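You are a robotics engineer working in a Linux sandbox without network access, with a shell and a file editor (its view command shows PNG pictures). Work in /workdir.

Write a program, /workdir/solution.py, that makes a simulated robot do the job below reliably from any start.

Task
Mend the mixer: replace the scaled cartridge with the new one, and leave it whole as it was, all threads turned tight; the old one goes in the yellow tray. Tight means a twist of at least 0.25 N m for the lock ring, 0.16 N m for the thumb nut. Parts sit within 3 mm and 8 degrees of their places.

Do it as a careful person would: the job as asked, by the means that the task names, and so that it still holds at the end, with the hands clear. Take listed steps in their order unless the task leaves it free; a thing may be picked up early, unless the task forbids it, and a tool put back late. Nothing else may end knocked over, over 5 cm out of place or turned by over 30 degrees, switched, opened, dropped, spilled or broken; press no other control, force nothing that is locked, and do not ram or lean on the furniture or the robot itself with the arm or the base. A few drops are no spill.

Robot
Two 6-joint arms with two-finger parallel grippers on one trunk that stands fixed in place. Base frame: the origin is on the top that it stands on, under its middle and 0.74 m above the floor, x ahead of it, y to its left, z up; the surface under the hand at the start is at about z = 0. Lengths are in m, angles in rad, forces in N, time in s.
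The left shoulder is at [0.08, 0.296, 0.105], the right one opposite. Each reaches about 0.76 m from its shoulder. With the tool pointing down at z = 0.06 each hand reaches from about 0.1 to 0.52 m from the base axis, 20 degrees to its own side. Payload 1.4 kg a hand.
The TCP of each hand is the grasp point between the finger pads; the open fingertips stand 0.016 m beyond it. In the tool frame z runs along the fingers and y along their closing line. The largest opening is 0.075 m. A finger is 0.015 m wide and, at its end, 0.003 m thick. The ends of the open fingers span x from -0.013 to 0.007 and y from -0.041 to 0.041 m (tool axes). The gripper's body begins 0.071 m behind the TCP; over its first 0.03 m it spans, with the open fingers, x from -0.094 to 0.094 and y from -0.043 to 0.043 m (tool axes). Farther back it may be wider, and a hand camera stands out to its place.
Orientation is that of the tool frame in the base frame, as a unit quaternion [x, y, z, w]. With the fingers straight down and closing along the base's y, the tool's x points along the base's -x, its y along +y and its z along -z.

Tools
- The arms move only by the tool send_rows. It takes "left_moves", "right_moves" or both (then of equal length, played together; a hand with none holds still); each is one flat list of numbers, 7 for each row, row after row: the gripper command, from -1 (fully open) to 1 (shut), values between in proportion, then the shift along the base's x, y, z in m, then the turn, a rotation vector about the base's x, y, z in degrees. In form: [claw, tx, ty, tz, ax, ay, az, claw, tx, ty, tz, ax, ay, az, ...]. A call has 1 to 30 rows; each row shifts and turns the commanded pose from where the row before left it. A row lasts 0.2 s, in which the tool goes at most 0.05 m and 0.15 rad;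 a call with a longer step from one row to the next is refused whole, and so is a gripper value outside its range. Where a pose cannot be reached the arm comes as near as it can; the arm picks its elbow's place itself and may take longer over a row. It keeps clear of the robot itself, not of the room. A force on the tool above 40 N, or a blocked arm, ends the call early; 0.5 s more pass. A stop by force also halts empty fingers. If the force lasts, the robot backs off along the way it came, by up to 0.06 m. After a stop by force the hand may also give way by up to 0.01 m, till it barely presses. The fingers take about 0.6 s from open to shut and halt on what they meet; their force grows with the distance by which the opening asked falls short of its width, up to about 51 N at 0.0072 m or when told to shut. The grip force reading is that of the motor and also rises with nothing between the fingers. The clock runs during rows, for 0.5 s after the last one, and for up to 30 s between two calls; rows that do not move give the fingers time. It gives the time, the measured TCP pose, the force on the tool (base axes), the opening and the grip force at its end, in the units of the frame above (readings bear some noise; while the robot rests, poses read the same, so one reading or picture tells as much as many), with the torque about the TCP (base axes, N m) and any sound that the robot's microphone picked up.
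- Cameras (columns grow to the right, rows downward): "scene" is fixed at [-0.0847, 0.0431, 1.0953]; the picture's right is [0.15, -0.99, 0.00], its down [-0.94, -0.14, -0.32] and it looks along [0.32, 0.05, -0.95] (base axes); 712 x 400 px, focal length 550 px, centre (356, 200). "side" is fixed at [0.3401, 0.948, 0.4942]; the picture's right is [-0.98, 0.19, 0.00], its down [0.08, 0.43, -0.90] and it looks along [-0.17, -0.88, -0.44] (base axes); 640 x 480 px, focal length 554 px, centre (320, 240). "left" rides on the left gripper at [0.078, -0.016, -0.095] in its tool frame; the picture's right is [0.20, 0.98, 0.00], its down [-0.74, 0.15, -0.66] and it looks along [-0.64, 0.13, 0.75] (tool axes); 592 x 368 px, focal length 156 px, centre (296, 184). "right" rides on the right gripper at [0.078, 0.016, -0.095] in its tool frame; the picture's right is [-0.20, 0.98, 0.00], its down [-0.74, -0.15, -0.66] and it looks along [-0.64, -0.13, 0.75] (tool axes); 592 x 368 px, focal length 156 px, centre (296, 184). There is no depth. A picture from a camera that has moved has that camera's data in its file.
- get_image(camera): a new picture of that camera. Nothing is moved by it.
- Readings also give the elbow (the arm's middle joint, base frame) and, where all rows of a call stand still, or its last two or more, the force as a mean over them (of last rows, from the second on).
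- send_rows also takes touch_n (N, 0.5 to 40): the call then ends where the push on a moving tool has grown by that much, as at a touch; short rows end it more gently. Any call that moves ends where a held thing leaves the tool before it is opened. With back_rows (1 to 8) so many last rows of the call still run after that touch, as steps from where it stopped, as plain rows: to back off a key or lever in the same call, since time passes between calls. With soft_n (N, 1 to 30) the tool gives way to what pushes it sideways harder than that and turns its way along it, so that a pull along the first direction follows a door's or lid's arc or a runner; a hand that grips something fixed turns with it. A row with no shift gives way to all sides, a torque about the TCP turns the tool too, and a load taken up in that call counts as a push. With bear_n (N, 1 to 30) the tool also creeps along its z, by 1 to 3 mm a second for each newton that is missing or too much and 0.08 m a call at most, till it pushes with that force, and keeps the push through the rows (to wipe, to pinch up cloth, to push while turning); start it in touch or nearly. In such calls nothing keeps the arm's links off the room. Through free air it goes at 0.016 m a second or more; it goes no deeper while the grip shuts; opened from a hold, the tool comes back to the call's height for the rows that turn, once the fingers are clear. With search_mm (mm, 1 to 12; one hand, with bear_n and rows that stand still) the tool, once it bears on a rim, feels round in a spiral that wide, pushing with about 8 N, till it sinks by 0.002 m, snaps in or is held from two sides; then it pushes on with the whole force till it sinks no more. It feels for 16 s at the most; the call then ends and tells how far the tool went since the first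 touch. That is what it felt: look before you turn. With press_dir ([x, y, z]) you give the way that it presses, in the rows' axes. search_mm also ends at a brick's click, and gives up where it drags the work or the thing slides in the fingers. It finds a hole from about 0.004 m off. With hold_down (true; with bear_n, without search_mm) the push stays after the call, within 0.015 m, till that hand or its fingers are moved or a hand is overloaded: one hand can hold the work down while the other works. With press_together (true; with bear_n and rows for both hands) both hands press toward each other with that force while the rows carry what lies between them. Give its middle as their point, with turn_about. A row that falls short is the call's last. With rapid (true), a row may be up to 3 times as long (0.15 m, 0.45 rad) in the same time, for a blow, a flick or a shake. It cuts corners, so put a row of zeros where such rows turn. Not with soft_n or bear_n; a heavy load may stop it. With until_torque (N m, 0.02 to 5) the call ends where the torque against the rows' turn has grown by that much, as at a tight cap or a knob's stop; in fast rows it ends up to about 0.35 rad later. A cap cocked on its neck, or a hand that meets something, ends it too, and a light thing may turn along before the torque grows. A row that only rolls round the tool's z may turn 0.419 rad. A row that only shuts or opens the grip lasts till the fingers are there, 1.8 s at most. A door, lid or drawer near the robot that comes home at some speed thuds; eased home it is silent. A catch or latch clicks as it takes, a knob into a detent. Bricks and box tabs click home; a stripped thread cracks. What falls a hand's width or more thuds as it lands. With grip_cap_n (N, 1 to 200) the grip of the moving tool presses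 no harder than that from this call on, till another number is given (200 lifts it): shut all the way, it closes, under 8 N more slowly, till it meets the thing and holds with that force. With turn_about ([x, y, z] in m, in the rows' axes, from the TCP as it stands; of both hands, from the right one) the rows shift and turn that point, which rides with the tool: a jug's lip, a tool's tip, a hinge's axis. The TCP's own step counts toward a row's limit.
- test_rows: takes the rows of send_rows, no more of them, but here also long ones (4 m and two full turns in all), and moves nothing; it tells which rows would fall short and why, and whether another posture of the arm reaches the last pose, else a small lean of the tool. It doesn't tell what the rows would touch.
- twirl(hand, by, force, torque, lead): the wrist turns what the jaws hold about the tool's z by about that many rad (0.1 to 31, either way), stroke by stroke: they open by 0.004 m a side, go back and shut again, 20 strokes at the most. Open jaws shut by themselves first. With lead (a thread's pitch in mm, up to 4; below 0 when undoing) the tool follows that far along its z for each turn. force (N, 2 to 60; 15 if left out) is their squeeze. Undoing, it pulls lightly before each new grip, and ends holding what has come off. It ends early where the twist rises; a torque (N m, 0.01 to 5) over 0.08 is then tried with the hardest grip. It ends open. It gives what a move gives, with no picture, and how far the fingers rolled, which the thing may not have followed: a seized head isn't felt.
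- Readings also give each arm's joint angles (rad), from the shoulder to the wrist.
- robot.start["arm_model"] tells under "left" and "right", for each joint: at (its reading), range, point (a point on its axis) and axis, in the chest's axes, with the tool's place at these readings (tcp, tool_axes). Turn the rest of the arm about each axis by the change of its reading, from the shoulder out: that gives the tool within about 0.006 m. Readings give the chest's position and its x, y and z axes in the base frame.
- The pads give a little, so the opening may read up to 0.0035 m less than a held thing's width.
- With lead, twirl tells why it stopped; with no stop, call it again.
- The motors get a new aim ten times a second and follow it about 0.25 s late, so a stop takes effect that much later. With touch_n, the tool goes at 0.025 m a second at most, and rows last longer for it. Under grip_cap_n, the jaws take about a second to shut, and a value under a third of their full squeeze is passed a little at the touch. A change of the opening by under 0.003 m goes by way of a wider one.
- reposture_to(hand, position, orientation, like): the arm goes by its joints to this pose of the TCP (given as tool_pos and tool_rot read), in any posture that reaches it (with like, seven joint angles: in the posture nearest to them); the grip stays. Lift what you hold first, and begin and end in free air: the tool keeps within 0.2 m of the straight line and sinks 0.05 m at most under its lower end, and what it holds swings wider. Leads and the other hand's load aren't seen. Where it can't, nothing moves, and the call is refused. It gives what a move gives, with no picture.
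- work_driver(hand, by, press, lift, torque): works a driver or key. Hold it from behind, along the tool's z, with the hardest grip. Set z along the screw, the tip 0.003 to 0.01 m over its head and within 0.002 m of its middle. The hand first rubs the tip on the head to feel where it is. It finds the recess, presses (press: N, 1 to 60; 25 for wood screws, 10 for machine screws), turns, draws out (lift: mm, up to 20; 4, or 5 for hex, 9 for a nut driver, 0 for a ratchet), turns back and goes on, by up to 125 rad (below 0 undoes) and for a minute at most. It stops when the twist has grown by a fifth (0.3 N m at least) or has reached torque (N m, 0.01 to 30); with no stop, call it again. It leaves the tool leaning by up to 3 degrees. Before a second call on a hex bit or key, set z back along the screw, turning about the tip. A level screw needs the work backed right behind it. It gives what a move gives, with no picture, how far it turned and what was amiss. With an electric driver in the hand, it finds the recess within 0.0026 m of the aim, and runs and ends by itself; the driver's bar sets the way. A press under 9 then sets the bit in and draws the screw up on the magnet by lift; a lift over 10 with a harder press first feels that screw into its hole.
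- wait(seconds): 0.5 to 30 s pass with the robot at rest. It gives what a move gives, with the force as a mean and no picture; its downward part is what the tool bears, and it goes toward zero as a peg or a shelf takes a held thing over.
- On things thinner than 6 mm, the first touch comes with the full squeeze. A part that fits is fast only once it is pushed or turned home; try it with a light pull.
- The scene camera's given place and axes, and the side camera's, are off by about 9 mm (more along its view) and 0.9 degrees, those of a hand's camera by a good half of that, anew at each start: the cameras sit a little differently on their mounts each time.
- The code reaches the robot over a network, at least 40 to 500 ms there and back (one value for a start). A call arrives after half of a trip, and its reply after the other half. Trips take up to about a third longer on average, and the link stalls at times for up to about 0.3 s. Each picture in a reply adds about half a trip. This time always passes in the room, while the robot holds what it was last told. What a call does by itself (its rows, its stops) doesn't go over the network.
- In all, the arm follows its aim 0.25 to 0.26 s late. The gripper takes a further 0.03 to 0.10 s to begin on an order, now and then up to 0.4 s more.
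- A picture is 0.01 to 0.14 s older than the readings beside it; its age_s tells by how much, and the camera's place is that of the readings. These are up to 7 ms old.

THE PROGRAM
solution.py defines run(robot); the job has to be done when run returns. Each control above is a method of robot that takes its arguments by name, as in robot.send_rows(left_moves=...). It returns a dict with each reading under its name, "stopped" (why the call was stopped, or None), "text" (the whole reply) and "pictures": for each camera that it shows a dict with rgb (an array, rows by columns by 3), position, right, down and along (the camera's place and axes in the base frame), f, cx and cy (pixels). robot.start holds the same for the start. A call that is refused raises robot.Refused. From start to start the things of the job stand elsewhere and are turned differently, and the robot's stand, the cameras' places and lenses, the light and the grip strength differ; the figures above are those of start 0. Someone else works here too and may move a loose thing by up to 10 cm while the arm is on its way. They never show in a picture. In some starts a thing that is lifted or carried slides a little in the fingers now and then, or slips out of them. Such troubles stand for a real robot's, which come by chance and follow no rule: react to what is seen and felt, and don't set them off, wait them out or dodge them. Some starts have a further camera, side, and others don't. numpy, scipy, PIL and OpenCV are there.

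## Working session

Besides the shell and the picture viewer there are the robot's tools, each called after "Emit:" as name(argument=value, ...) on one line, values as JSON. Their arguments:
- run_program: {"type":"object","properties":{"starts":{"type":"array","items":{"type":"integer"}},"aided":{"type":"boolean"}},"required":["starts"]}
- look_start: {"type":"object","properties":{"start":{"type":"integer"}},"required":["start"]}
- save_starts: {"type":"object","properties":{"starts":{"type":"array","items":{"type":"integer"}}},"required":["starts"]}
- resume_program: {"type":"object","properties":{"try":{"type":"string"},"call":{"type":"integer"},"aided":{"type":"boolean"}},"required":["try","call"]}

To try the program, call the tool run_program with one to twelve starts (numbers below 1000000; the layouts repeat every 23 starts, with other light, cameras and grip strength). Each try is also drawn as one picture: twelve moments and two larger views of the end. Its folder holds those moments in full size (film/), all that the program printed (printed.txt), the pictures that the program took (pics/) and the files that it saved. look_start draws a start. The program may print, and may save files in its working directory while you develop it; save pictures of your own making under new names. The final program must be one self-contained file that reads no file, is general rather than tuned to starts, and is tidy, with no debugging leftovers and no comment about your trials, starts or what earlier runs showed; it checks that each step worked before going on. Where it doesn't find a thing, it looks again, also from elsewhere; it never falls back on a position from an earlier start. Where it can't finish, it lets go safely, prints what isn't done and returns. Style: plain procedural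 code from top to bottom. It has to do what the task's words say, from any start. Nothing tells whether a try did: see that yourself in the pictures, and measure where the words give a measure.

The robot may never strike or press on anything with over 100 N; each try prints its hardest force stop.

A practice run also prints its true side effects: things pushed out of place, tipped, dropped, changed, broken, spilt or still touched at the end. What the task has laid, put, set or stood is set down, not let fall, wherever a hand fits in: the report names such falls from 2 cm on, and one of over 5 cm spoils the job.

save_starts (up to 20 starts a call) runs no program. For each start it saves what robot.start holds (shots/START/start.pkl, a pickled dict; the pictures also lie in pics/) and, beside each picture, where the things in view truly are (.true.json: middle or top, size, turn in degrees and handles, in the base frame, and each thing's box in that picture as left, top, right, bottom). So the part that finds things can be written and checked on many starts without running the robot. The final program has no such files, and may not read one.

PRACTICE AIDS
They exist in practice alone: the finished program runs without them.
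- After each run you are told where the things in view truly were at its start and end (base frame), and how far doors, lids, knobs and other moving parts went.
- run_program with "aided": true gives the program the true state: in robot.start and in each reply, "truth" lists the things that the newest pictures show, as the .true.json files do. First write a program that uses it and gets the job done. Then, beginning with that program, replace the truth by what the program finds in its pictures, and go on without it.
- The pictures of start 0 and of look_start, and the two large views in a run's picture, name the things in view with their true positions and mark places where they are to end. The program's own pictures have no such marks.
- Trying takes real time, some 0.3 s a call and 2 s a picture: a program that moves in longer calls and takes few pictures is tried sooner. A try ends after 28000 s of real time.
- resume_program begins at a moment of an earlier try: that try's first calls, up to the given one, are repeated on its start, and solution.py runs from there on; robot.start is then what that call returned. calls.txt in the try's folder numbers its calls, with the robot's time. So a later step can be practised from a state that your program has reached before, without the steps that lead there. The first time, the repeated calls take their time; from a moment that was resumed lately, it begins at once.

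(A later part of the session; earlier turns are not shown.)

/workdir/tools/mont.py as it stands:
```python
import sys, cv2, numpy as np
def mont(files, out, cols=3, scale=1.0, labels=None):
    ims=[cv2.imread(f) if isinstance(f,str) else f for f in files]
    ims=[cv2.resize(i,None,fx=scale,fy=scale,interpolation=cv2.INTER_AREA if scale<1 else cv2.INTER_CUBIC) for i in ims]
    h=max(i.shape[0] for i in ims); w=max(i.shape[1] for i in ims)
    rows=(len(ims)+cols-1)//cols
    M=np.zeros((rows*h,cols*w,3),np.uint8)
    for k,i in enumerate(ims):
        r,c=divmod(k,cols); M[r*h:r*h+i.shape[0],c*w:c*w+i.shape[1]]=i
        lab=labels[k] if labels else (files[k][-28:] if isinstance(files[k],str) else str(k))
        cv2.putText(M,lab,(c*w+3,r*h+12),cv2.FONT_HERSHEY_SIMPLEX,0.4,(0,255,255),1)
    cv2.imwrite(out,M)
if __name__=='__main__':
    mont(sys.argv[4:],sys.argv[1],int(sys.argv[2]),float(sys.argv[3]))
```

View /workdir/v/a.png

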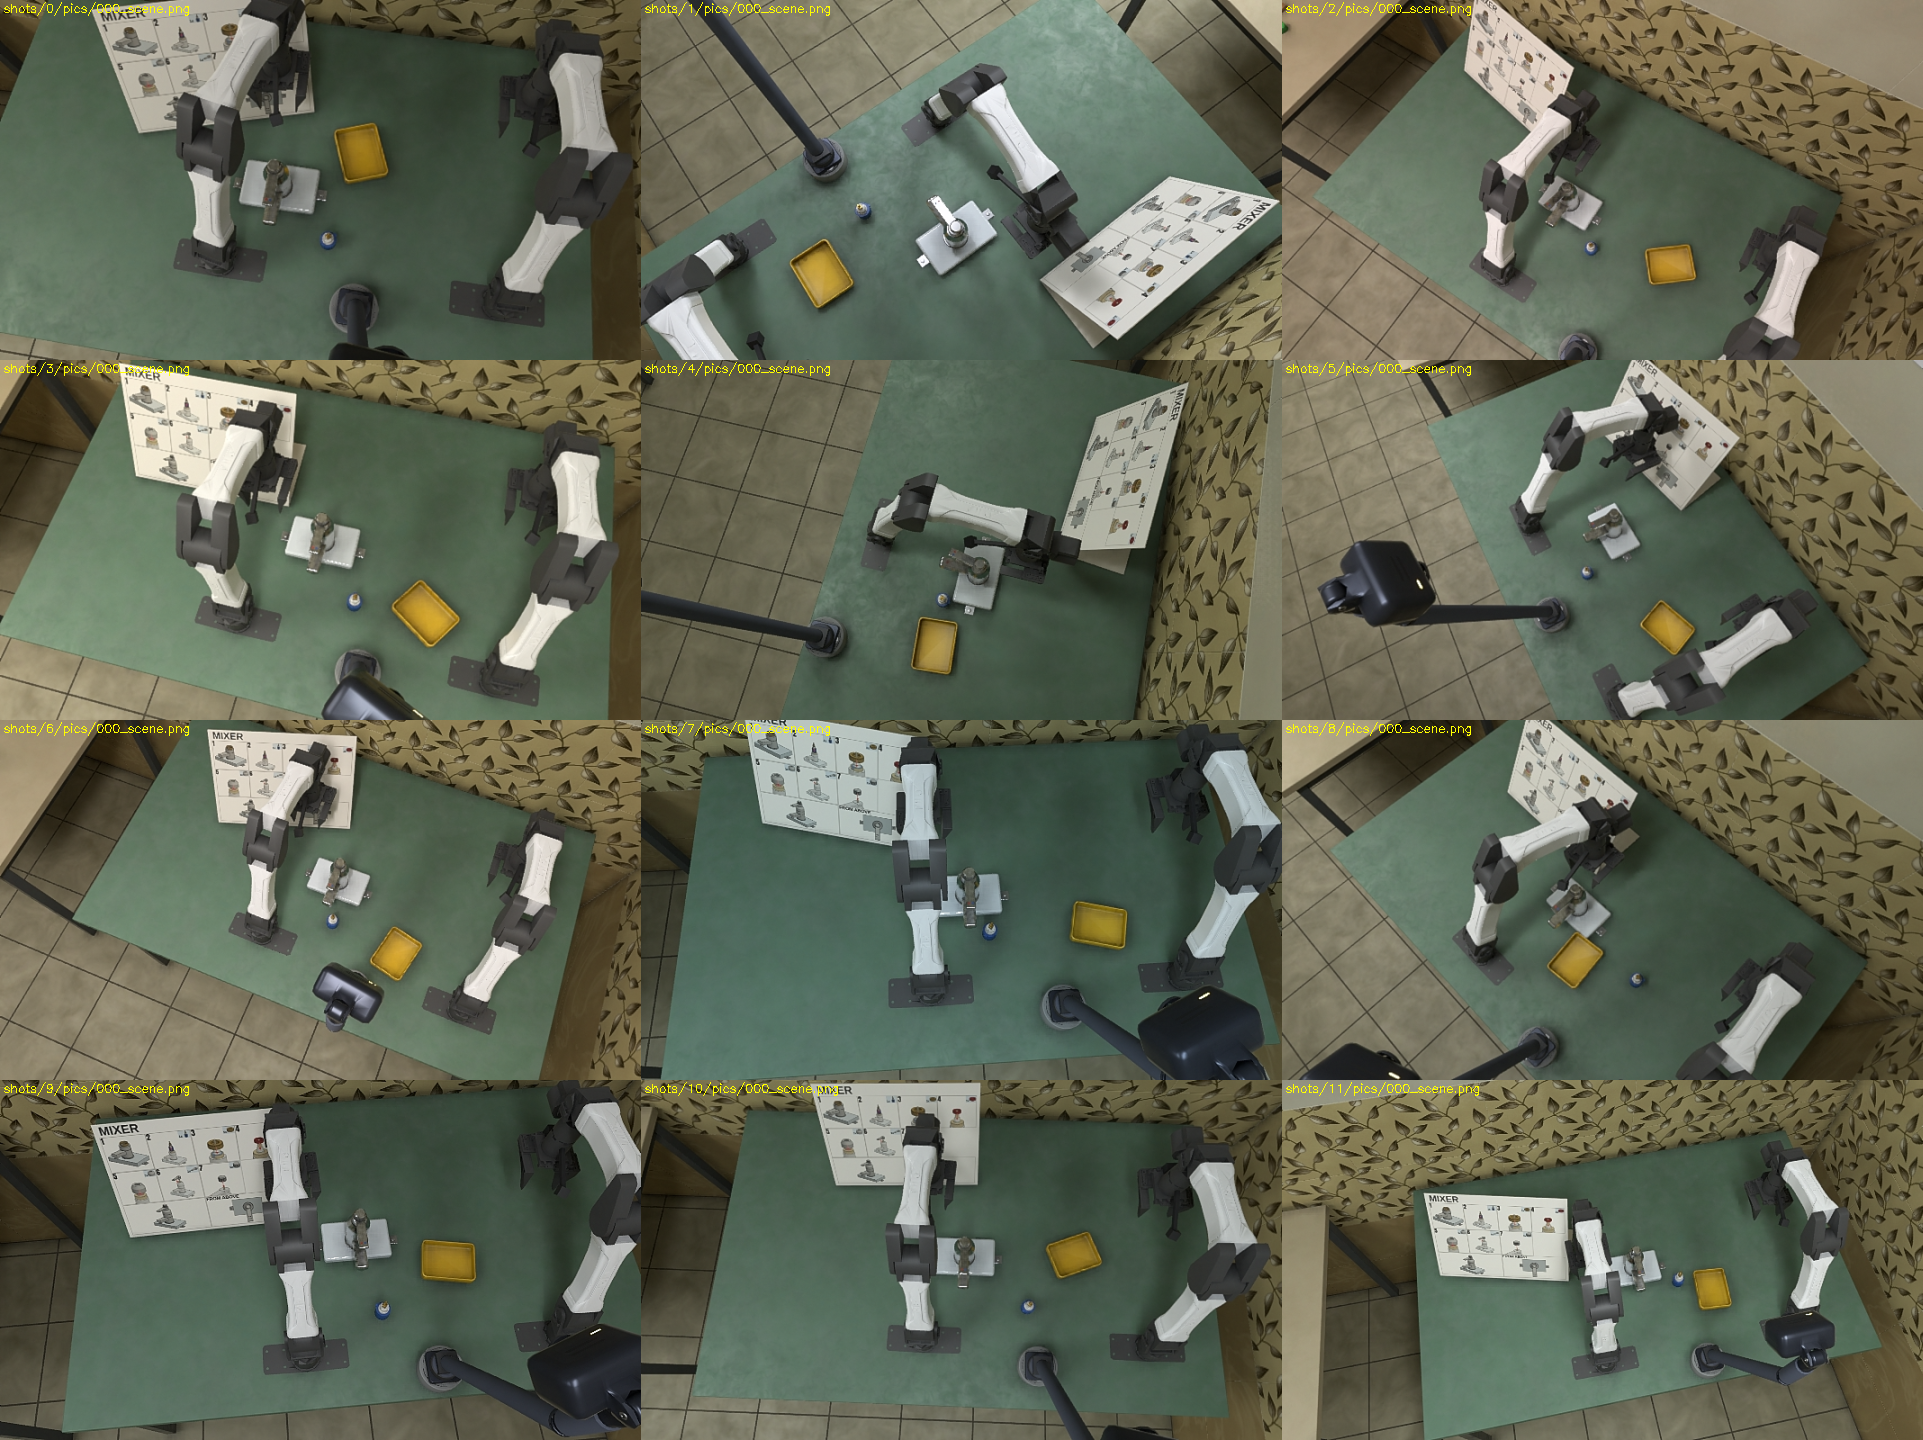

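View /workdir/v/b.png

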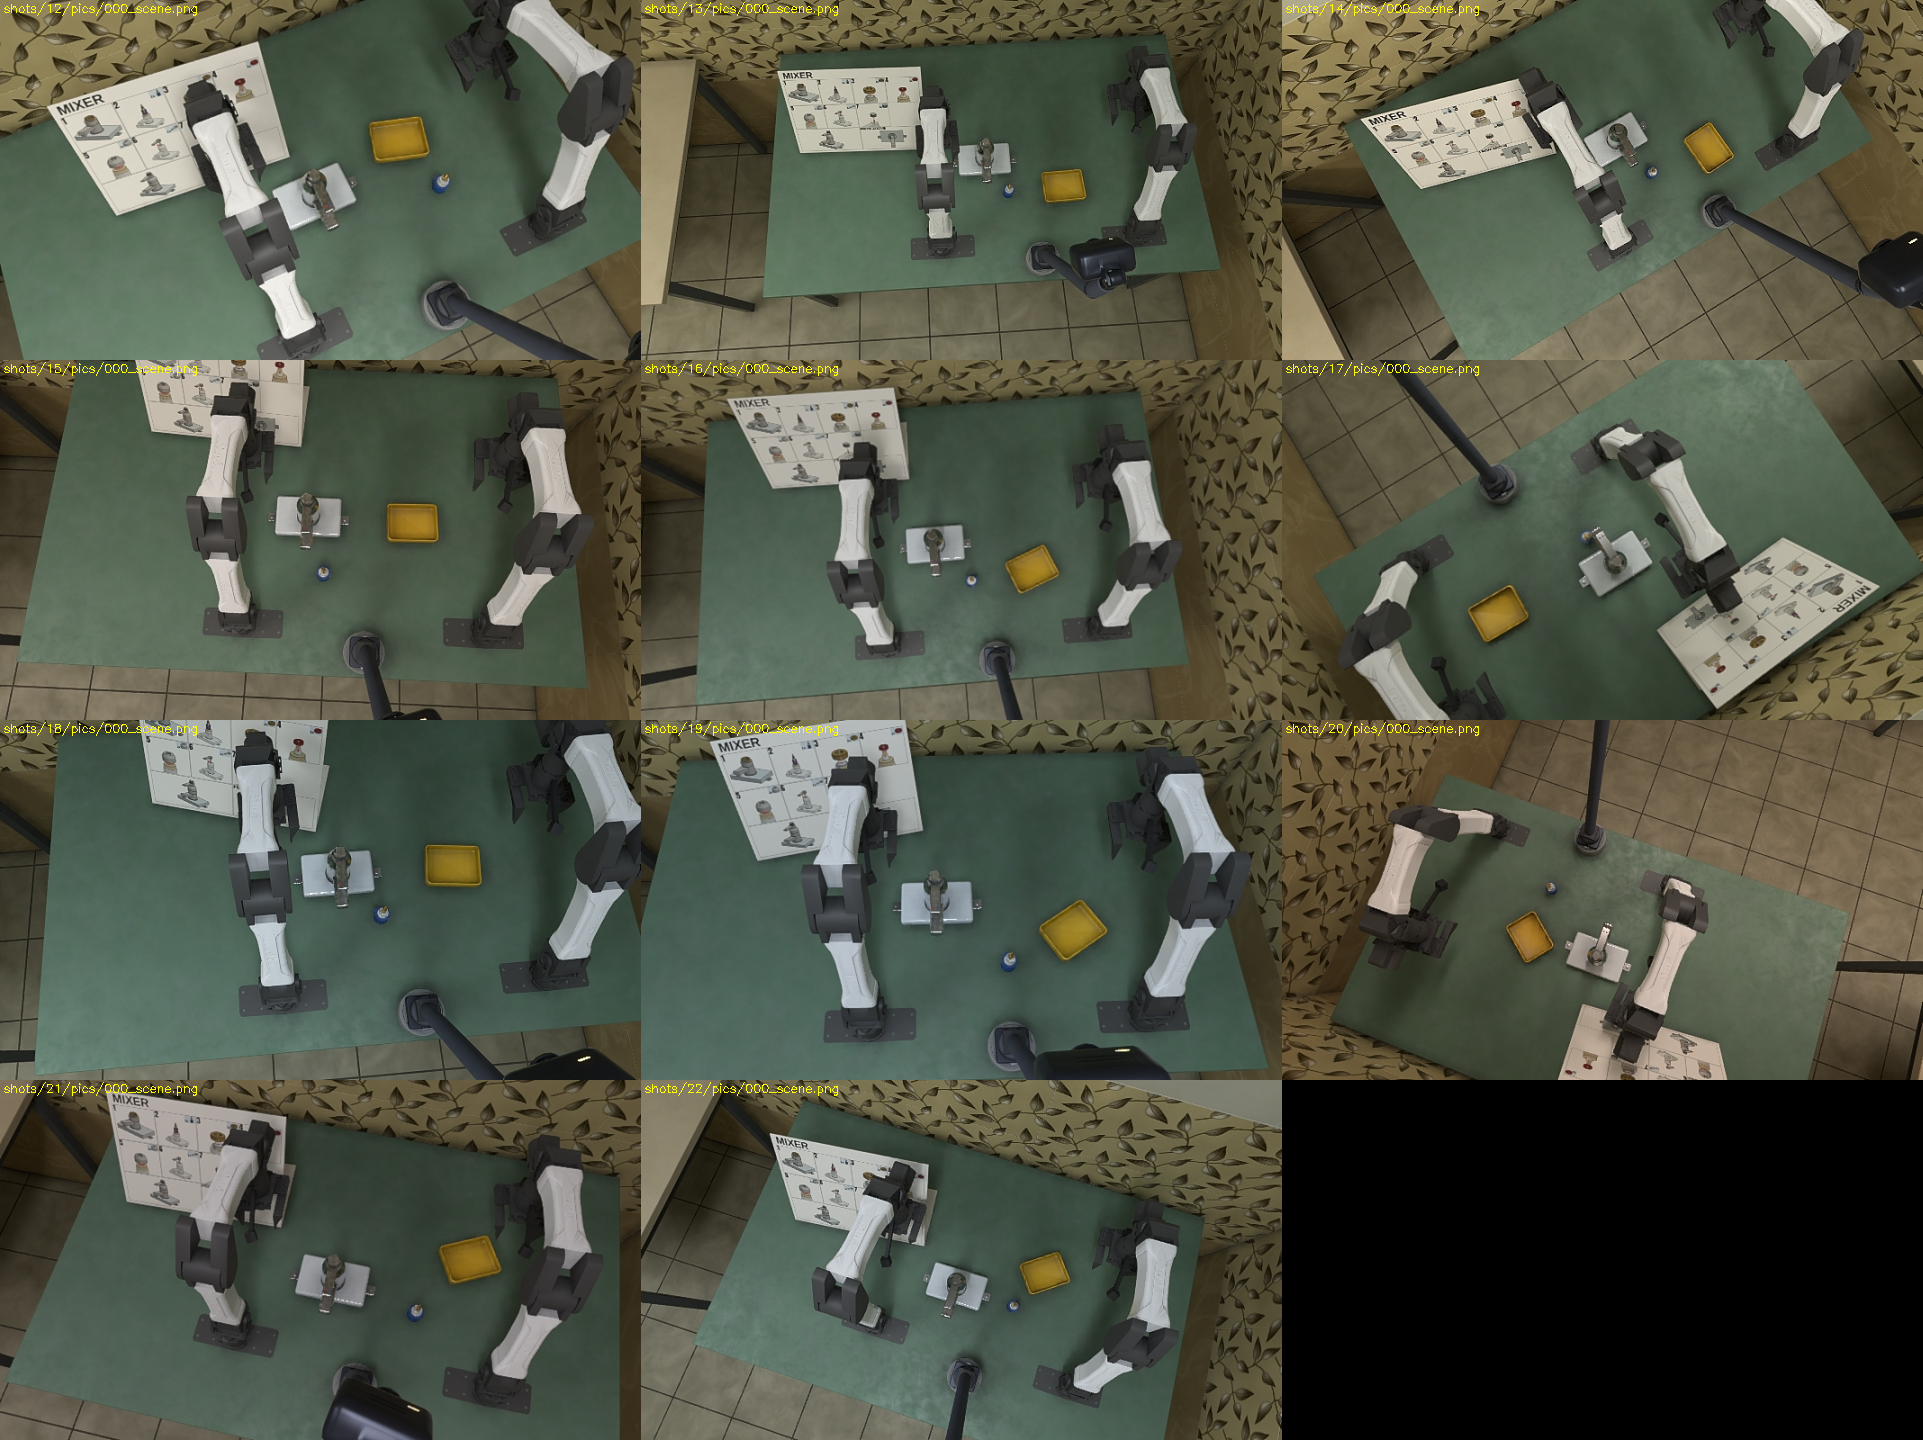

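```bash
cd /workdir; python3 - <<'E'
import json,pickle,cv2,sys
sys.path.insert(0,'tools')
from mont import mont
ims=[];L=[]
for s in range(23):
    t=json.load(open(f'shots/{s}/pics/000_side.true.json'))['things']
    d=pickle.load(open(f'shots/{s}/start.pkl','rb'))
    print(s,d['pictures']['side']['position'],d['pictures']['side']['f'])
mont([f'shots/{s}/pics/000_side.png' for s in range(12)],'v/a.png',4,0.7)
E
```

```text
0 [0.3401 0.948  0.4942] 554.2
1 [-0.2892  1.3868  0.5084] 659.4
2 [0.2722 1.6261 0.4924] 659.4
3 [-0.3782  1.2758  0.6937] 659.4
4 [-0.1281  1.1483  0.3932] 566.8
5 [-1.0999  1.058   0.5718] 659.4
6 [-0.8657  0.7091  0.6245] 659.4
7 [0.0138 1.1071 0.6046] 598.2
8 [-0.0286  1.437   0.4428] 659.4
9 [-0.3941  0.9798  0.5015] 587.0
10 [0.0802 1.061  0.4076] 604.9
11 [-0.4287  1.362   0.5954] 659.4
12 [0.0316 1.0127 0.4199] 655.8
13 [-0.4996  0.9072  0.4217] 614.7
14 [-0.0652  1.5019  0.5179] 659.4
15 [0.0775 1.0517 0.5082] 569.3
16 [-0.1647  1.3574  0.585 ] 659.4
17 [0.1015 0.9952 0.495 ] 631.1
18 [0.0504 1.0322 0.4846] 597.5
19 [-0.2981  1.1998  0.7107] 659.4
20 [0.0484 1.0268 0.3677] 659.4
21 [-0.4446 -0.5953  0.3796] 659.4
22 [-0.2487 -0.5884  0.5704] 659.4
```

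View /workdir/v/a.png

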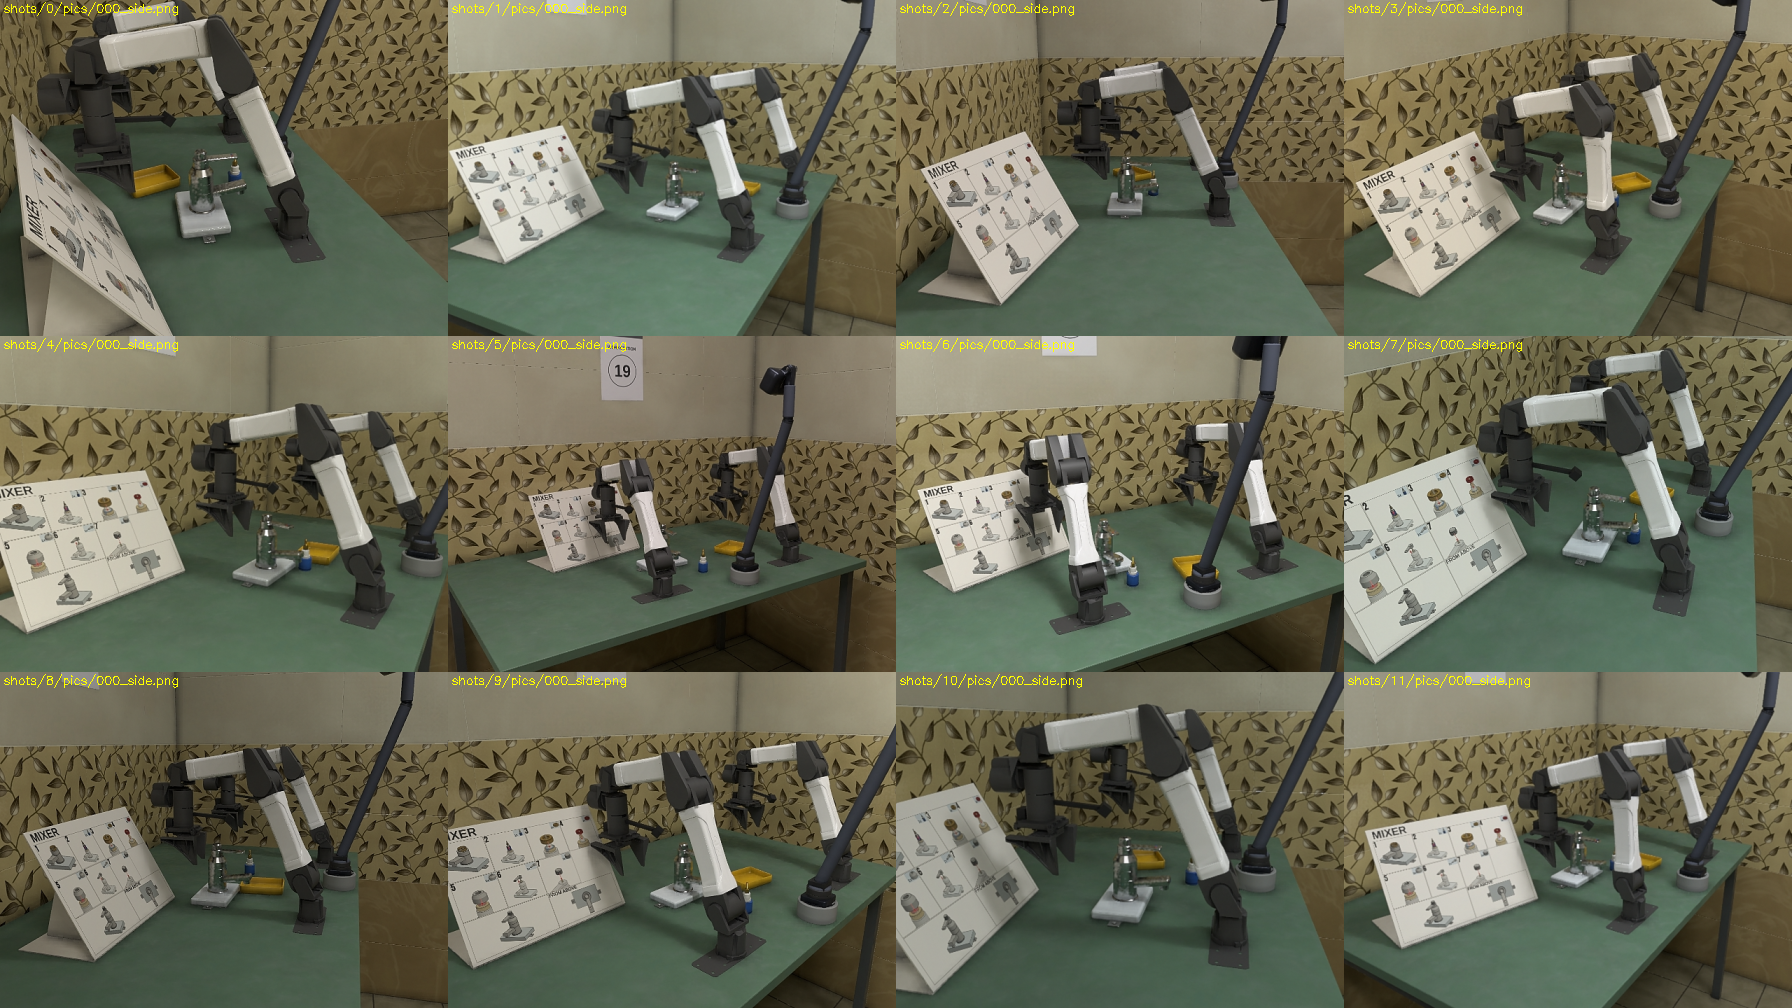

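```bash
cd /workdir; python3 - <<'E'
import json,pickle,cv2,sys
sys.path.insert(0,'tools')
from mont import mont
ims=[]
for s,c in [(12,'side'),(9,'side'),(1,'scene'),(9,'scene')]:
    t=json.load(open(f'shots/{s}/pics/000_{c}.true.json'))['things']
    b=[x for x in t if x['name']=='leaflet'][0]['box']
    im=cv2.imread(f'shots/{s}/pics/000_{c}.png')[b[1]:b[3],b[0]:b[2]]
    ims.append(im)
mont(ims,'v/a.png',2,3.3)
ims=[]
for s in [0,4,7,10,12,15,17,18,20,21]:
    t=json.load(open(f'shots/{s}/pics/000_side.true.json'))['things']
    b=[x for x in t if x['name']=='cover dome'][0].get('box')
    if not b: continue
    cx,cy=(b[0]+b[2])//2,(b[1]+b[3])//2
    im=cv2.imread(f'shots/{s}/pics/000_side.png')[cy-45:cy+90,cx-55:cx+100]
    ims.append(im)
mont(ims,'v/b.png',3,4)
E
```

```text
(no output)
```

View /workdir/v/a.png

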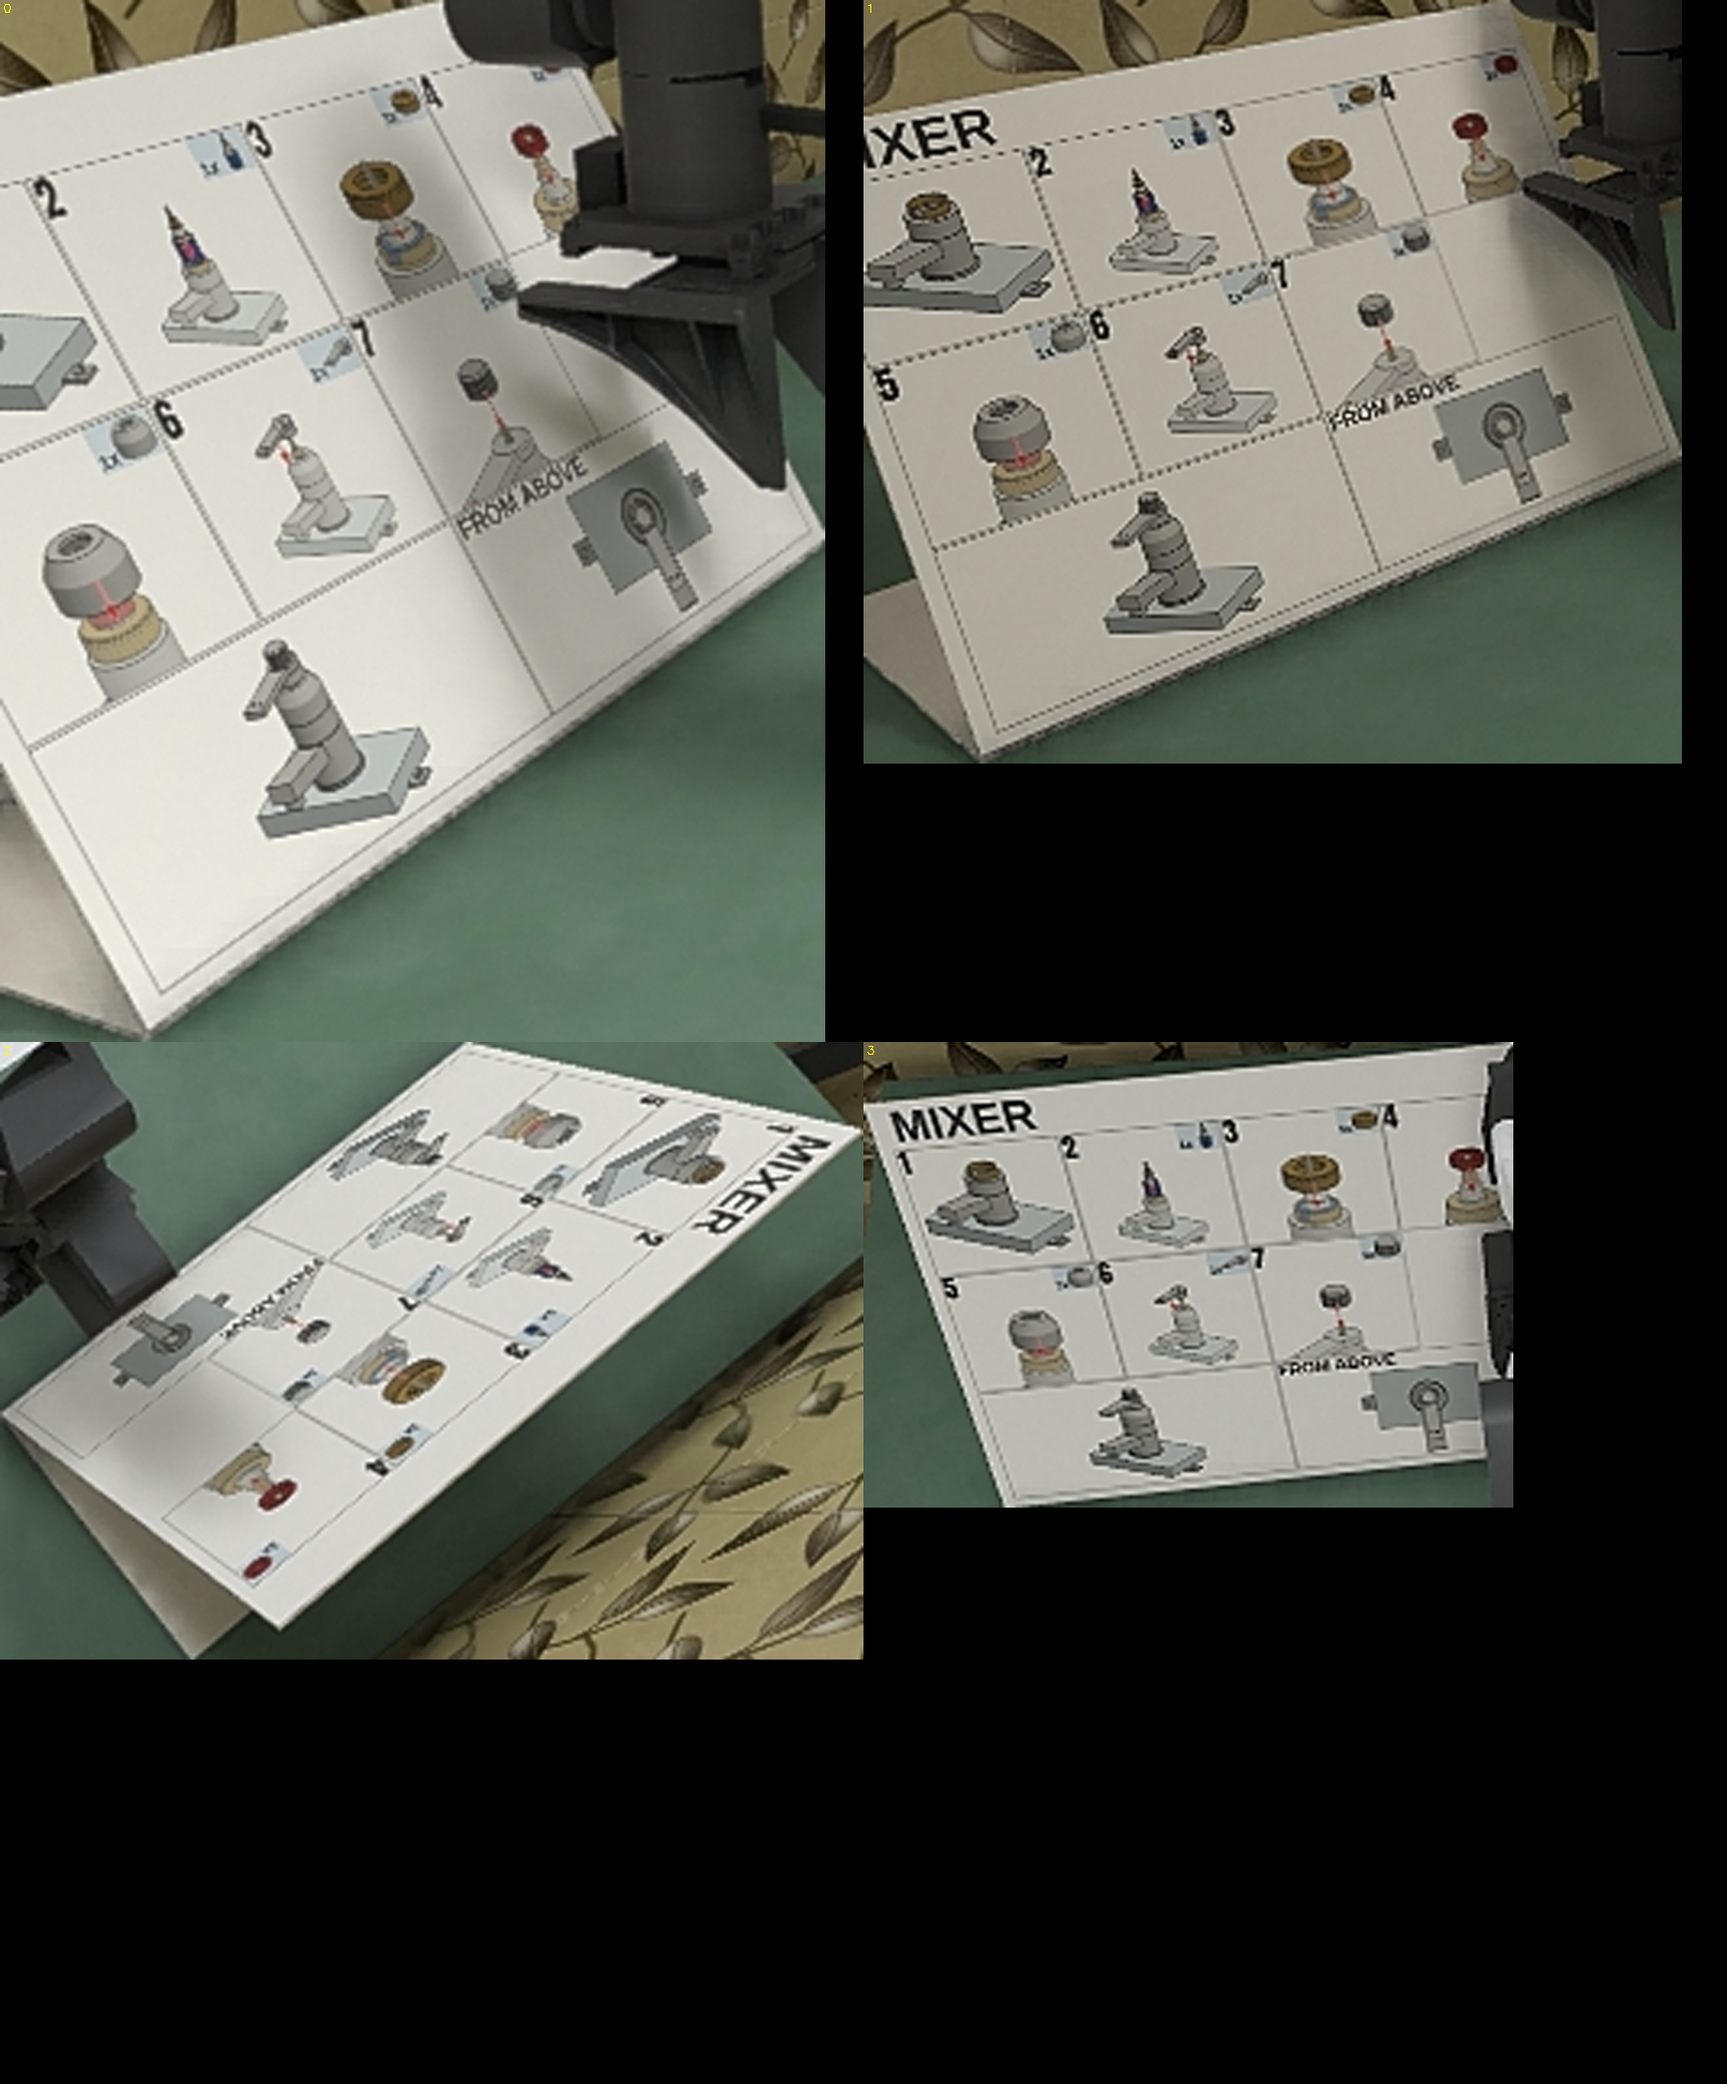

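View /workdir/v/b.png

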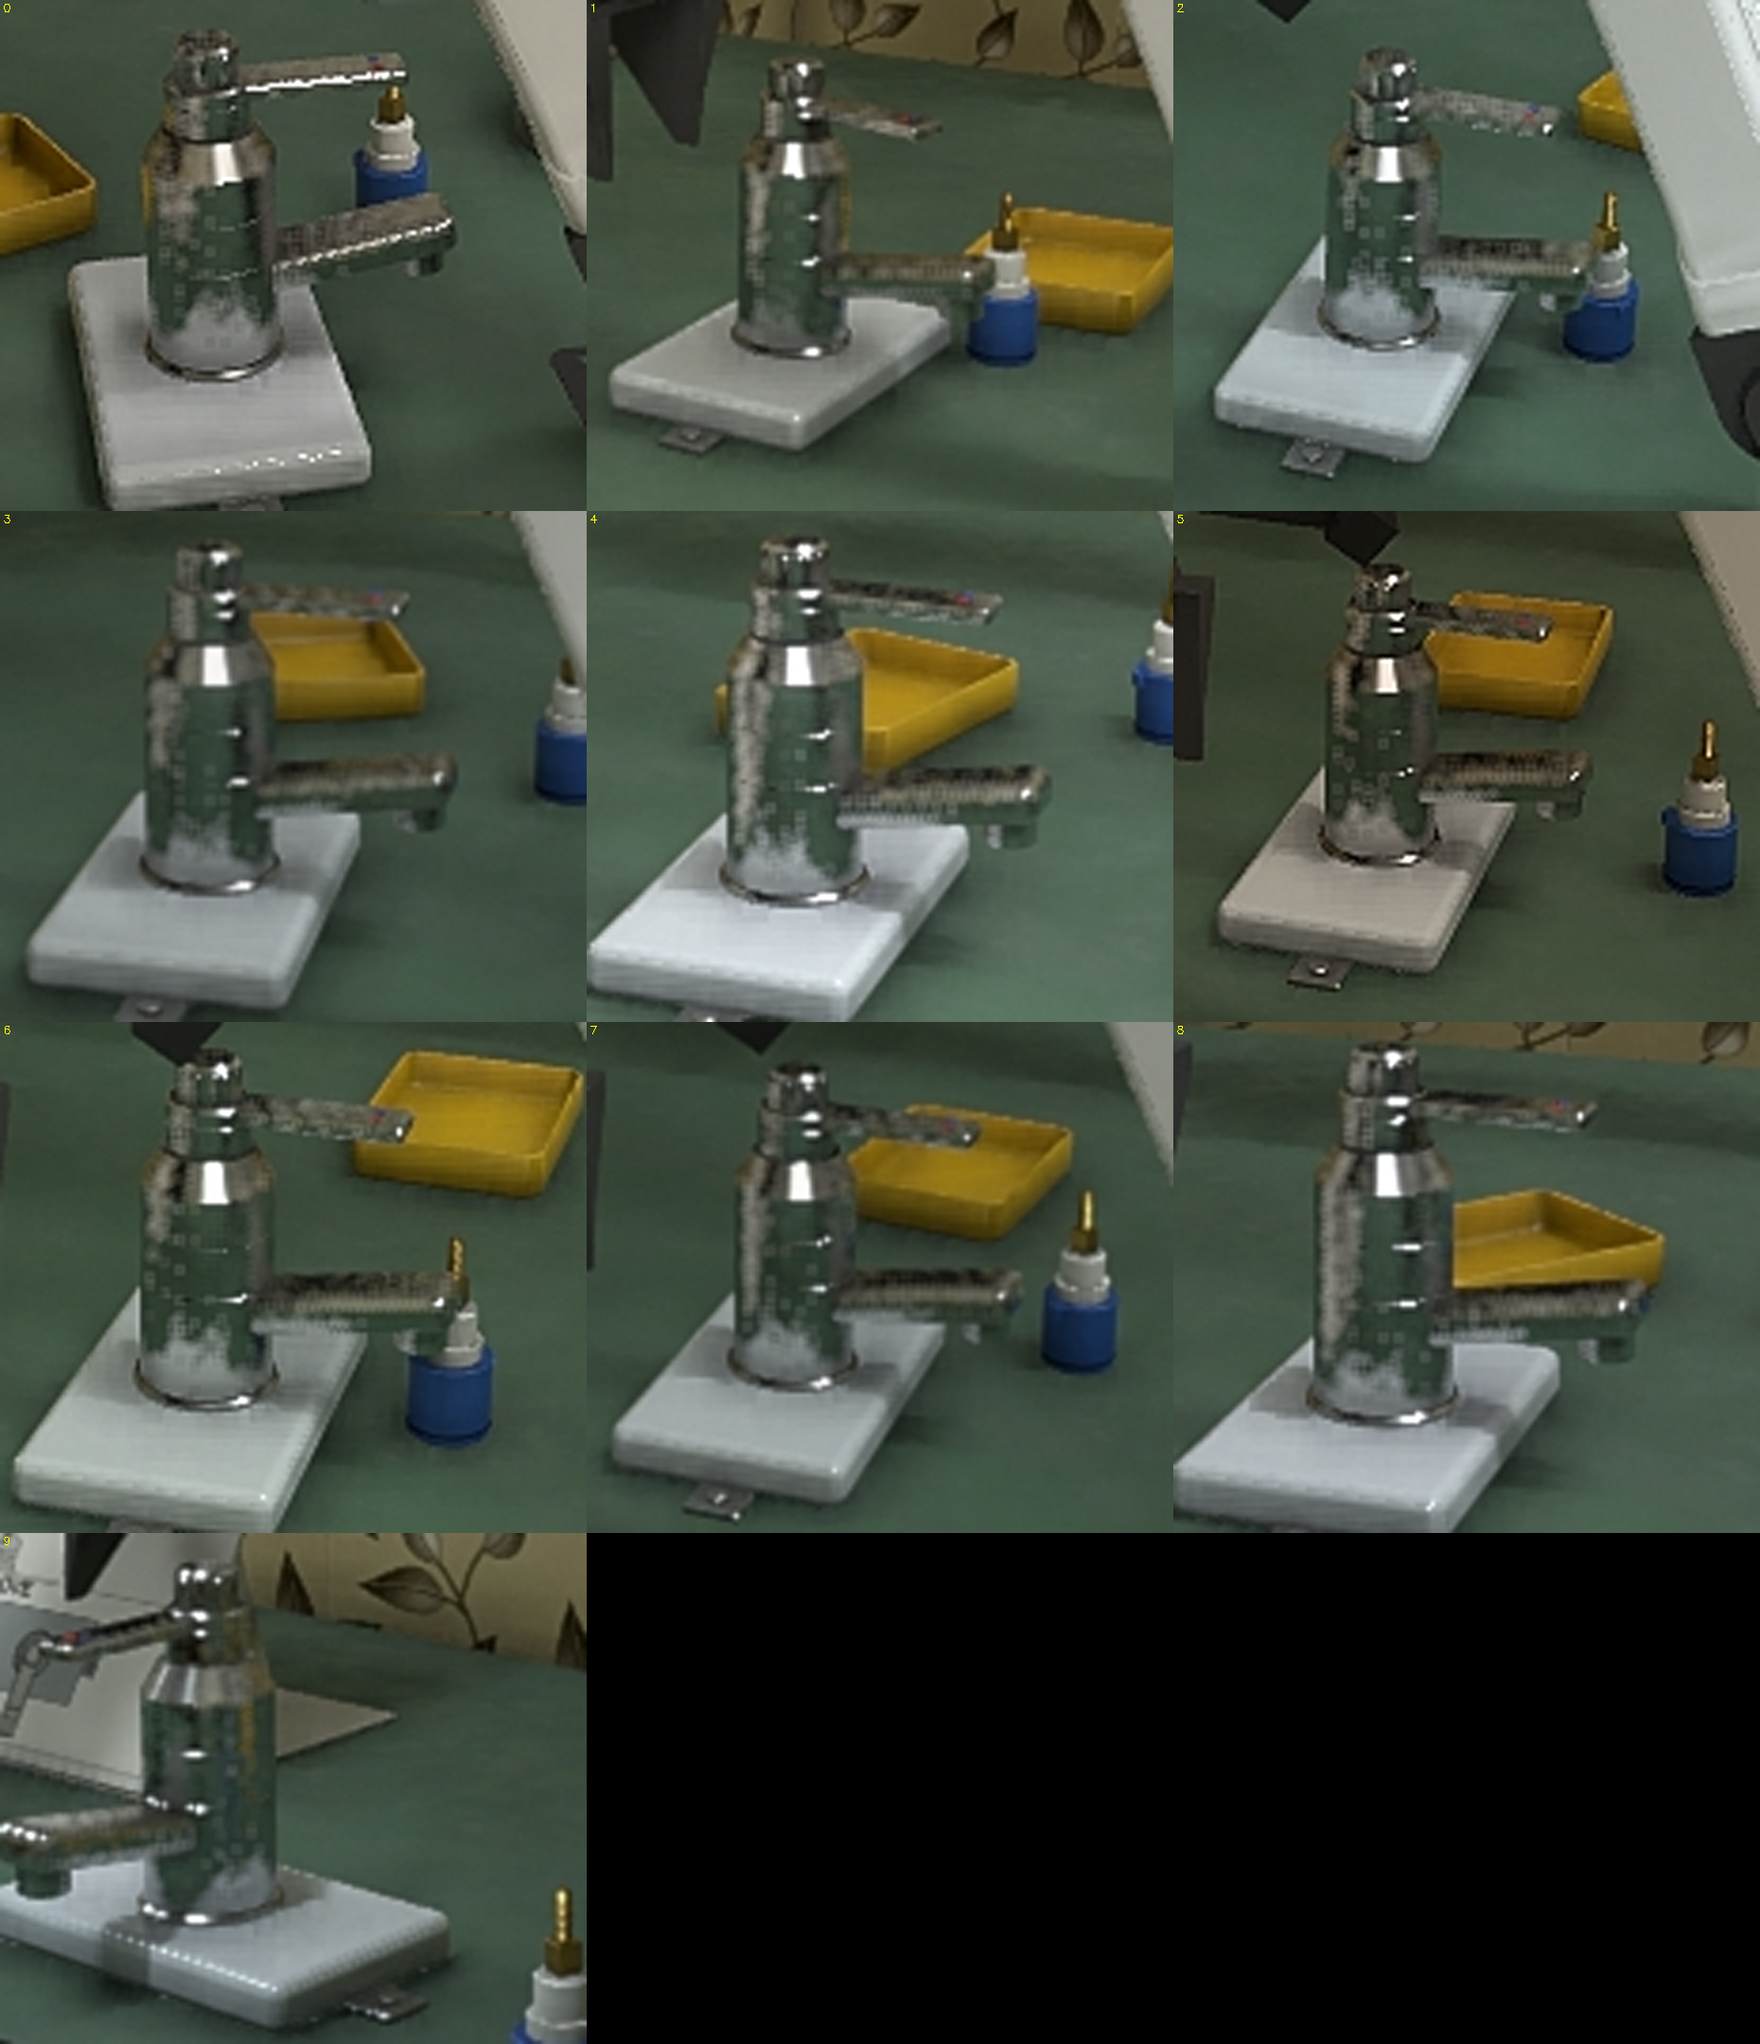

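```bash
cd /workdir
cat > solution.py <<'E'
import numpy as np, pickle
from scipy.spatial.transform import Rotation as Rot
LOG=[]
def show(r,tag=''):
    print('---',tag); print(r['text']); print(list(r.get('pictures',{})), r['stopped'])
def run(robot):
    s=robot.start
    print(s['truth'])
    print([m for m in dir(robot) if not m.startswith('_')])
    r=robot.send_rows(left_moves=[-1,0,0,0,0,0,0]*3); show(r,'zero')
    r=robot.send_rows(left_moves=[-1,0,0,0,0,0,0]*3); show(r,'zero')
    r=robot.send_rows(left_moves=[-1,0,0,0.02,0,0,0]*6); show(r,'up')
    print(r.keys())
    r=robot.wait(seconds=1); show(r,'wait')
    r=robot.send_rows(left_moves=[-1,-0.057/6,-0.144/6,0,0,0,0]*6); show(r,'over')
    r=robot.get_image(camera='left'); show(r,'img'); print(r.keys()); print(r['truth'])
    for i in range(6):
        r=robot.send_rows(left_moves=[-1,0.001,0,0,0,0,0]*1); print(r['left_tool_pos'],r['left_tool_rot'],r['left_joint angles'])
    for i in range(6):
        r=robot.send_rows(left_moves=[-1,-0.001,0,0,0,0,0]*1); print(r['left_tool_pos'],r['left_tool_rot'],r['left_joint angles'])
    r=robot.send_rows(left_moves=[1,0,0,0,0,0,0]*4); show(r,'shut')
    r=robot.test_rows(left_moves=[1,0,0,0.1,0,0,0]); show(r,'test')
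E
```

```text
(no output)
```

Emit:
run_program(starts=[1], aided=true)

```text
start 1: the program ran to its end; ended at 22 s after 20 calls; force stops 0; side effects: mt lever is still touched; mt finial is still touched; picture: runs/003_start1/film.png
truly, at the start (base frame, m): new cartridge middle [0.16, 0.007, 0.043], turned -179.0 degrees; mixer handle middle [0.308, 0.15, 0.136], turned -90.0 degrees; cover dome middle [0.34, 0.15, 0.109], turned -90.0 degrees; thumb nut middle [0.34, 0.15, 0.154], turned -90.0 degrees; yellow tray top [0.227, -0.153, 0.004], turned -1.0 degrees; scrap tray middle [0.227, -0.153, 0.013], turned -1.0 degrees; leaflet middle [0.63, 0.463, 0.133], turned -89.0 degrees
truly, at the end (base frame, m): new cartridge middle [0.16, 0.007, 0.043], turned -179.0 degrees; mixer handle middle [0.308, 0.15, 0.136], turned -90.0 degrees; cover dome middle [0.34, 0.15, 0.109], turned -90.0 degrees; thumb nut middle [0.34, 0.15, 0.154], turned -90.0 degrees; yellow tray top [0.227, -0.153, 0.004], turned -1.0 degrees; scrap tray middle [0.227, -0.153, 0.013], turned -1.0 degrees; leaflet middle [0.63, 0.463, 0.133], turned -89.0 degrees
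_z': [0.0, 0.025]}, {'name': 'leaflet', 'centre': [0.63, 0.463, 0.133], 'size': [0.42, 0.193, 0.265], 'yaw': -89.0, 'tilt': 0, 'foot_top_z': [0.0, 0.265]}]
[0.357, 0.1985, 0.157] [-0.006, 0.997, 0.078, 0.028] [0.367, 0.339, 0.0, 1.3, 1.51, 1.737, 0.377]
[0.3571, 0.1984, 0.1571] [-0.006, 0.997, 0.078, 0.028] [0.367, 0.339, 0.0, 1.3, 1.51, 1.737, 0.379]
[0.3571, 0.1984, 0.1571] [-0.006, 0.997, 0.078, 0.028] [0.367, 0.339, 0.0, 1.3, 1.51, 1.738, 0.379]
[0.3571, 0.1984, 0.1572] [-0.006, 0.996, 0.079, 0.028] [0.367, 0.339, 0.0, 1.299, 1.51, 1.738, 0.379]
[0.3572, 0.1984, 0.1572] [-0.006, 0.996, 0.079, 0.028] [0.367, 0.339, 0.0, 1.299, 1.51, 1.738, 0.379]
[0.3573, 0.1983, 0.1572] [-0.006, 0.996, 0.079, 0.028] [0.367, 0.339, 0.0, 1.299, 1.51, 1.738, 0.379]
[0.3572, 0.1983, 0.1572] [-0.005, 0.996, 0.079, 0.028] [0.368, 0.339, 0.0, 1.299, 1.51, 1.738, 0.379]
[0.3572, 0.1983, 0.1572] [-0.005, 0.996, 0.079, 0.028] [0.368, 0.339, 0.0, 1.299, 1.51, 1.74, 0.379]
[0.3571, 0.1983, 0.1571] [-0.005, 0.996, 0.079, 0.028] [0.368, 0.339, 0.0, 1.3, 1.51, 1.74, 0.379]
[0.3571, 0.1983, 0.1571] [-0.006, 0.996, 0.079, 0.028] [0.368, 0.339, 0.0, 1.3, 1.51, 1.74, 0.379]
[0.357, 0.1983, 0.1571] [-0.006, 0.996, 0.079, 0.028] [0.368, 0.337, 0.0, 1.3, 1.508, 1.74, 0.379]
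[0.357, 0.1983, 0.1571] [-0.006, 0.996, 0.08, 0.028] [0.368, 0.337, 0.0, 1.302, 1.508, 1.74, 0.38]
--- shut
t: 21.5
left_tool_pos: [0.3574, 0.1647, 0.1524]
left_tool_rot: [-0.002, 0.999, 0.025, 0.036]
left_ft_force: [7.0, 2.5, 2.7]
left_mean force: [6.97, 3.25, 2.92]
left_ft_torque: [0.12, 0.04, 0.0]
left_gripper_width: 0.0002
left_gripper_force: 40.3
left_joint angles: [0.412, 0.337, 0.0, 1.311, 1.449, 1.646, 0.414]
left_elbow: [0.1575, 0.256, 0.3523]
right_tool_pos: [0.3969, -0.2939, 0.1256]
right_tool_rot: [0.002, 1.0, 0.005, -0.005]
right_ft_force: [-0.6, -0.5, -0.2]
right_mean force: [-0.02, 0.03, -0.12]
right_ft_torque: [0.03, 0.0, 0.0]
right_gripper_width: 0.0749
right_gripper_force: 0.0
right_joint angles: [0.01, 0.438, 0.0, 1.288, 1.424, 1.56, 0.014]
right_elbow: [0.1936, -0.3006, 0.3421]
left joints allow a turn about the tool's z of: [2.618, -1.571]
chest position: [-0.0, -0.0, 0.1049]
chest axes: [[1.0, 0.0, 0.0], [0.0, 1.0, 0.0], [0.0, 0.0, 1.0]]
[] None
--- test
left hand would fall short: row 1 (row 1: joint 4 at its end (1 is at the shoulder); short by 0.088 m and 0.0 rad; no clear posture reaches the last pose from here; it does with the tool turned by [0.0, -0.524, 0.0] rad about the base axes)
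[] None
```

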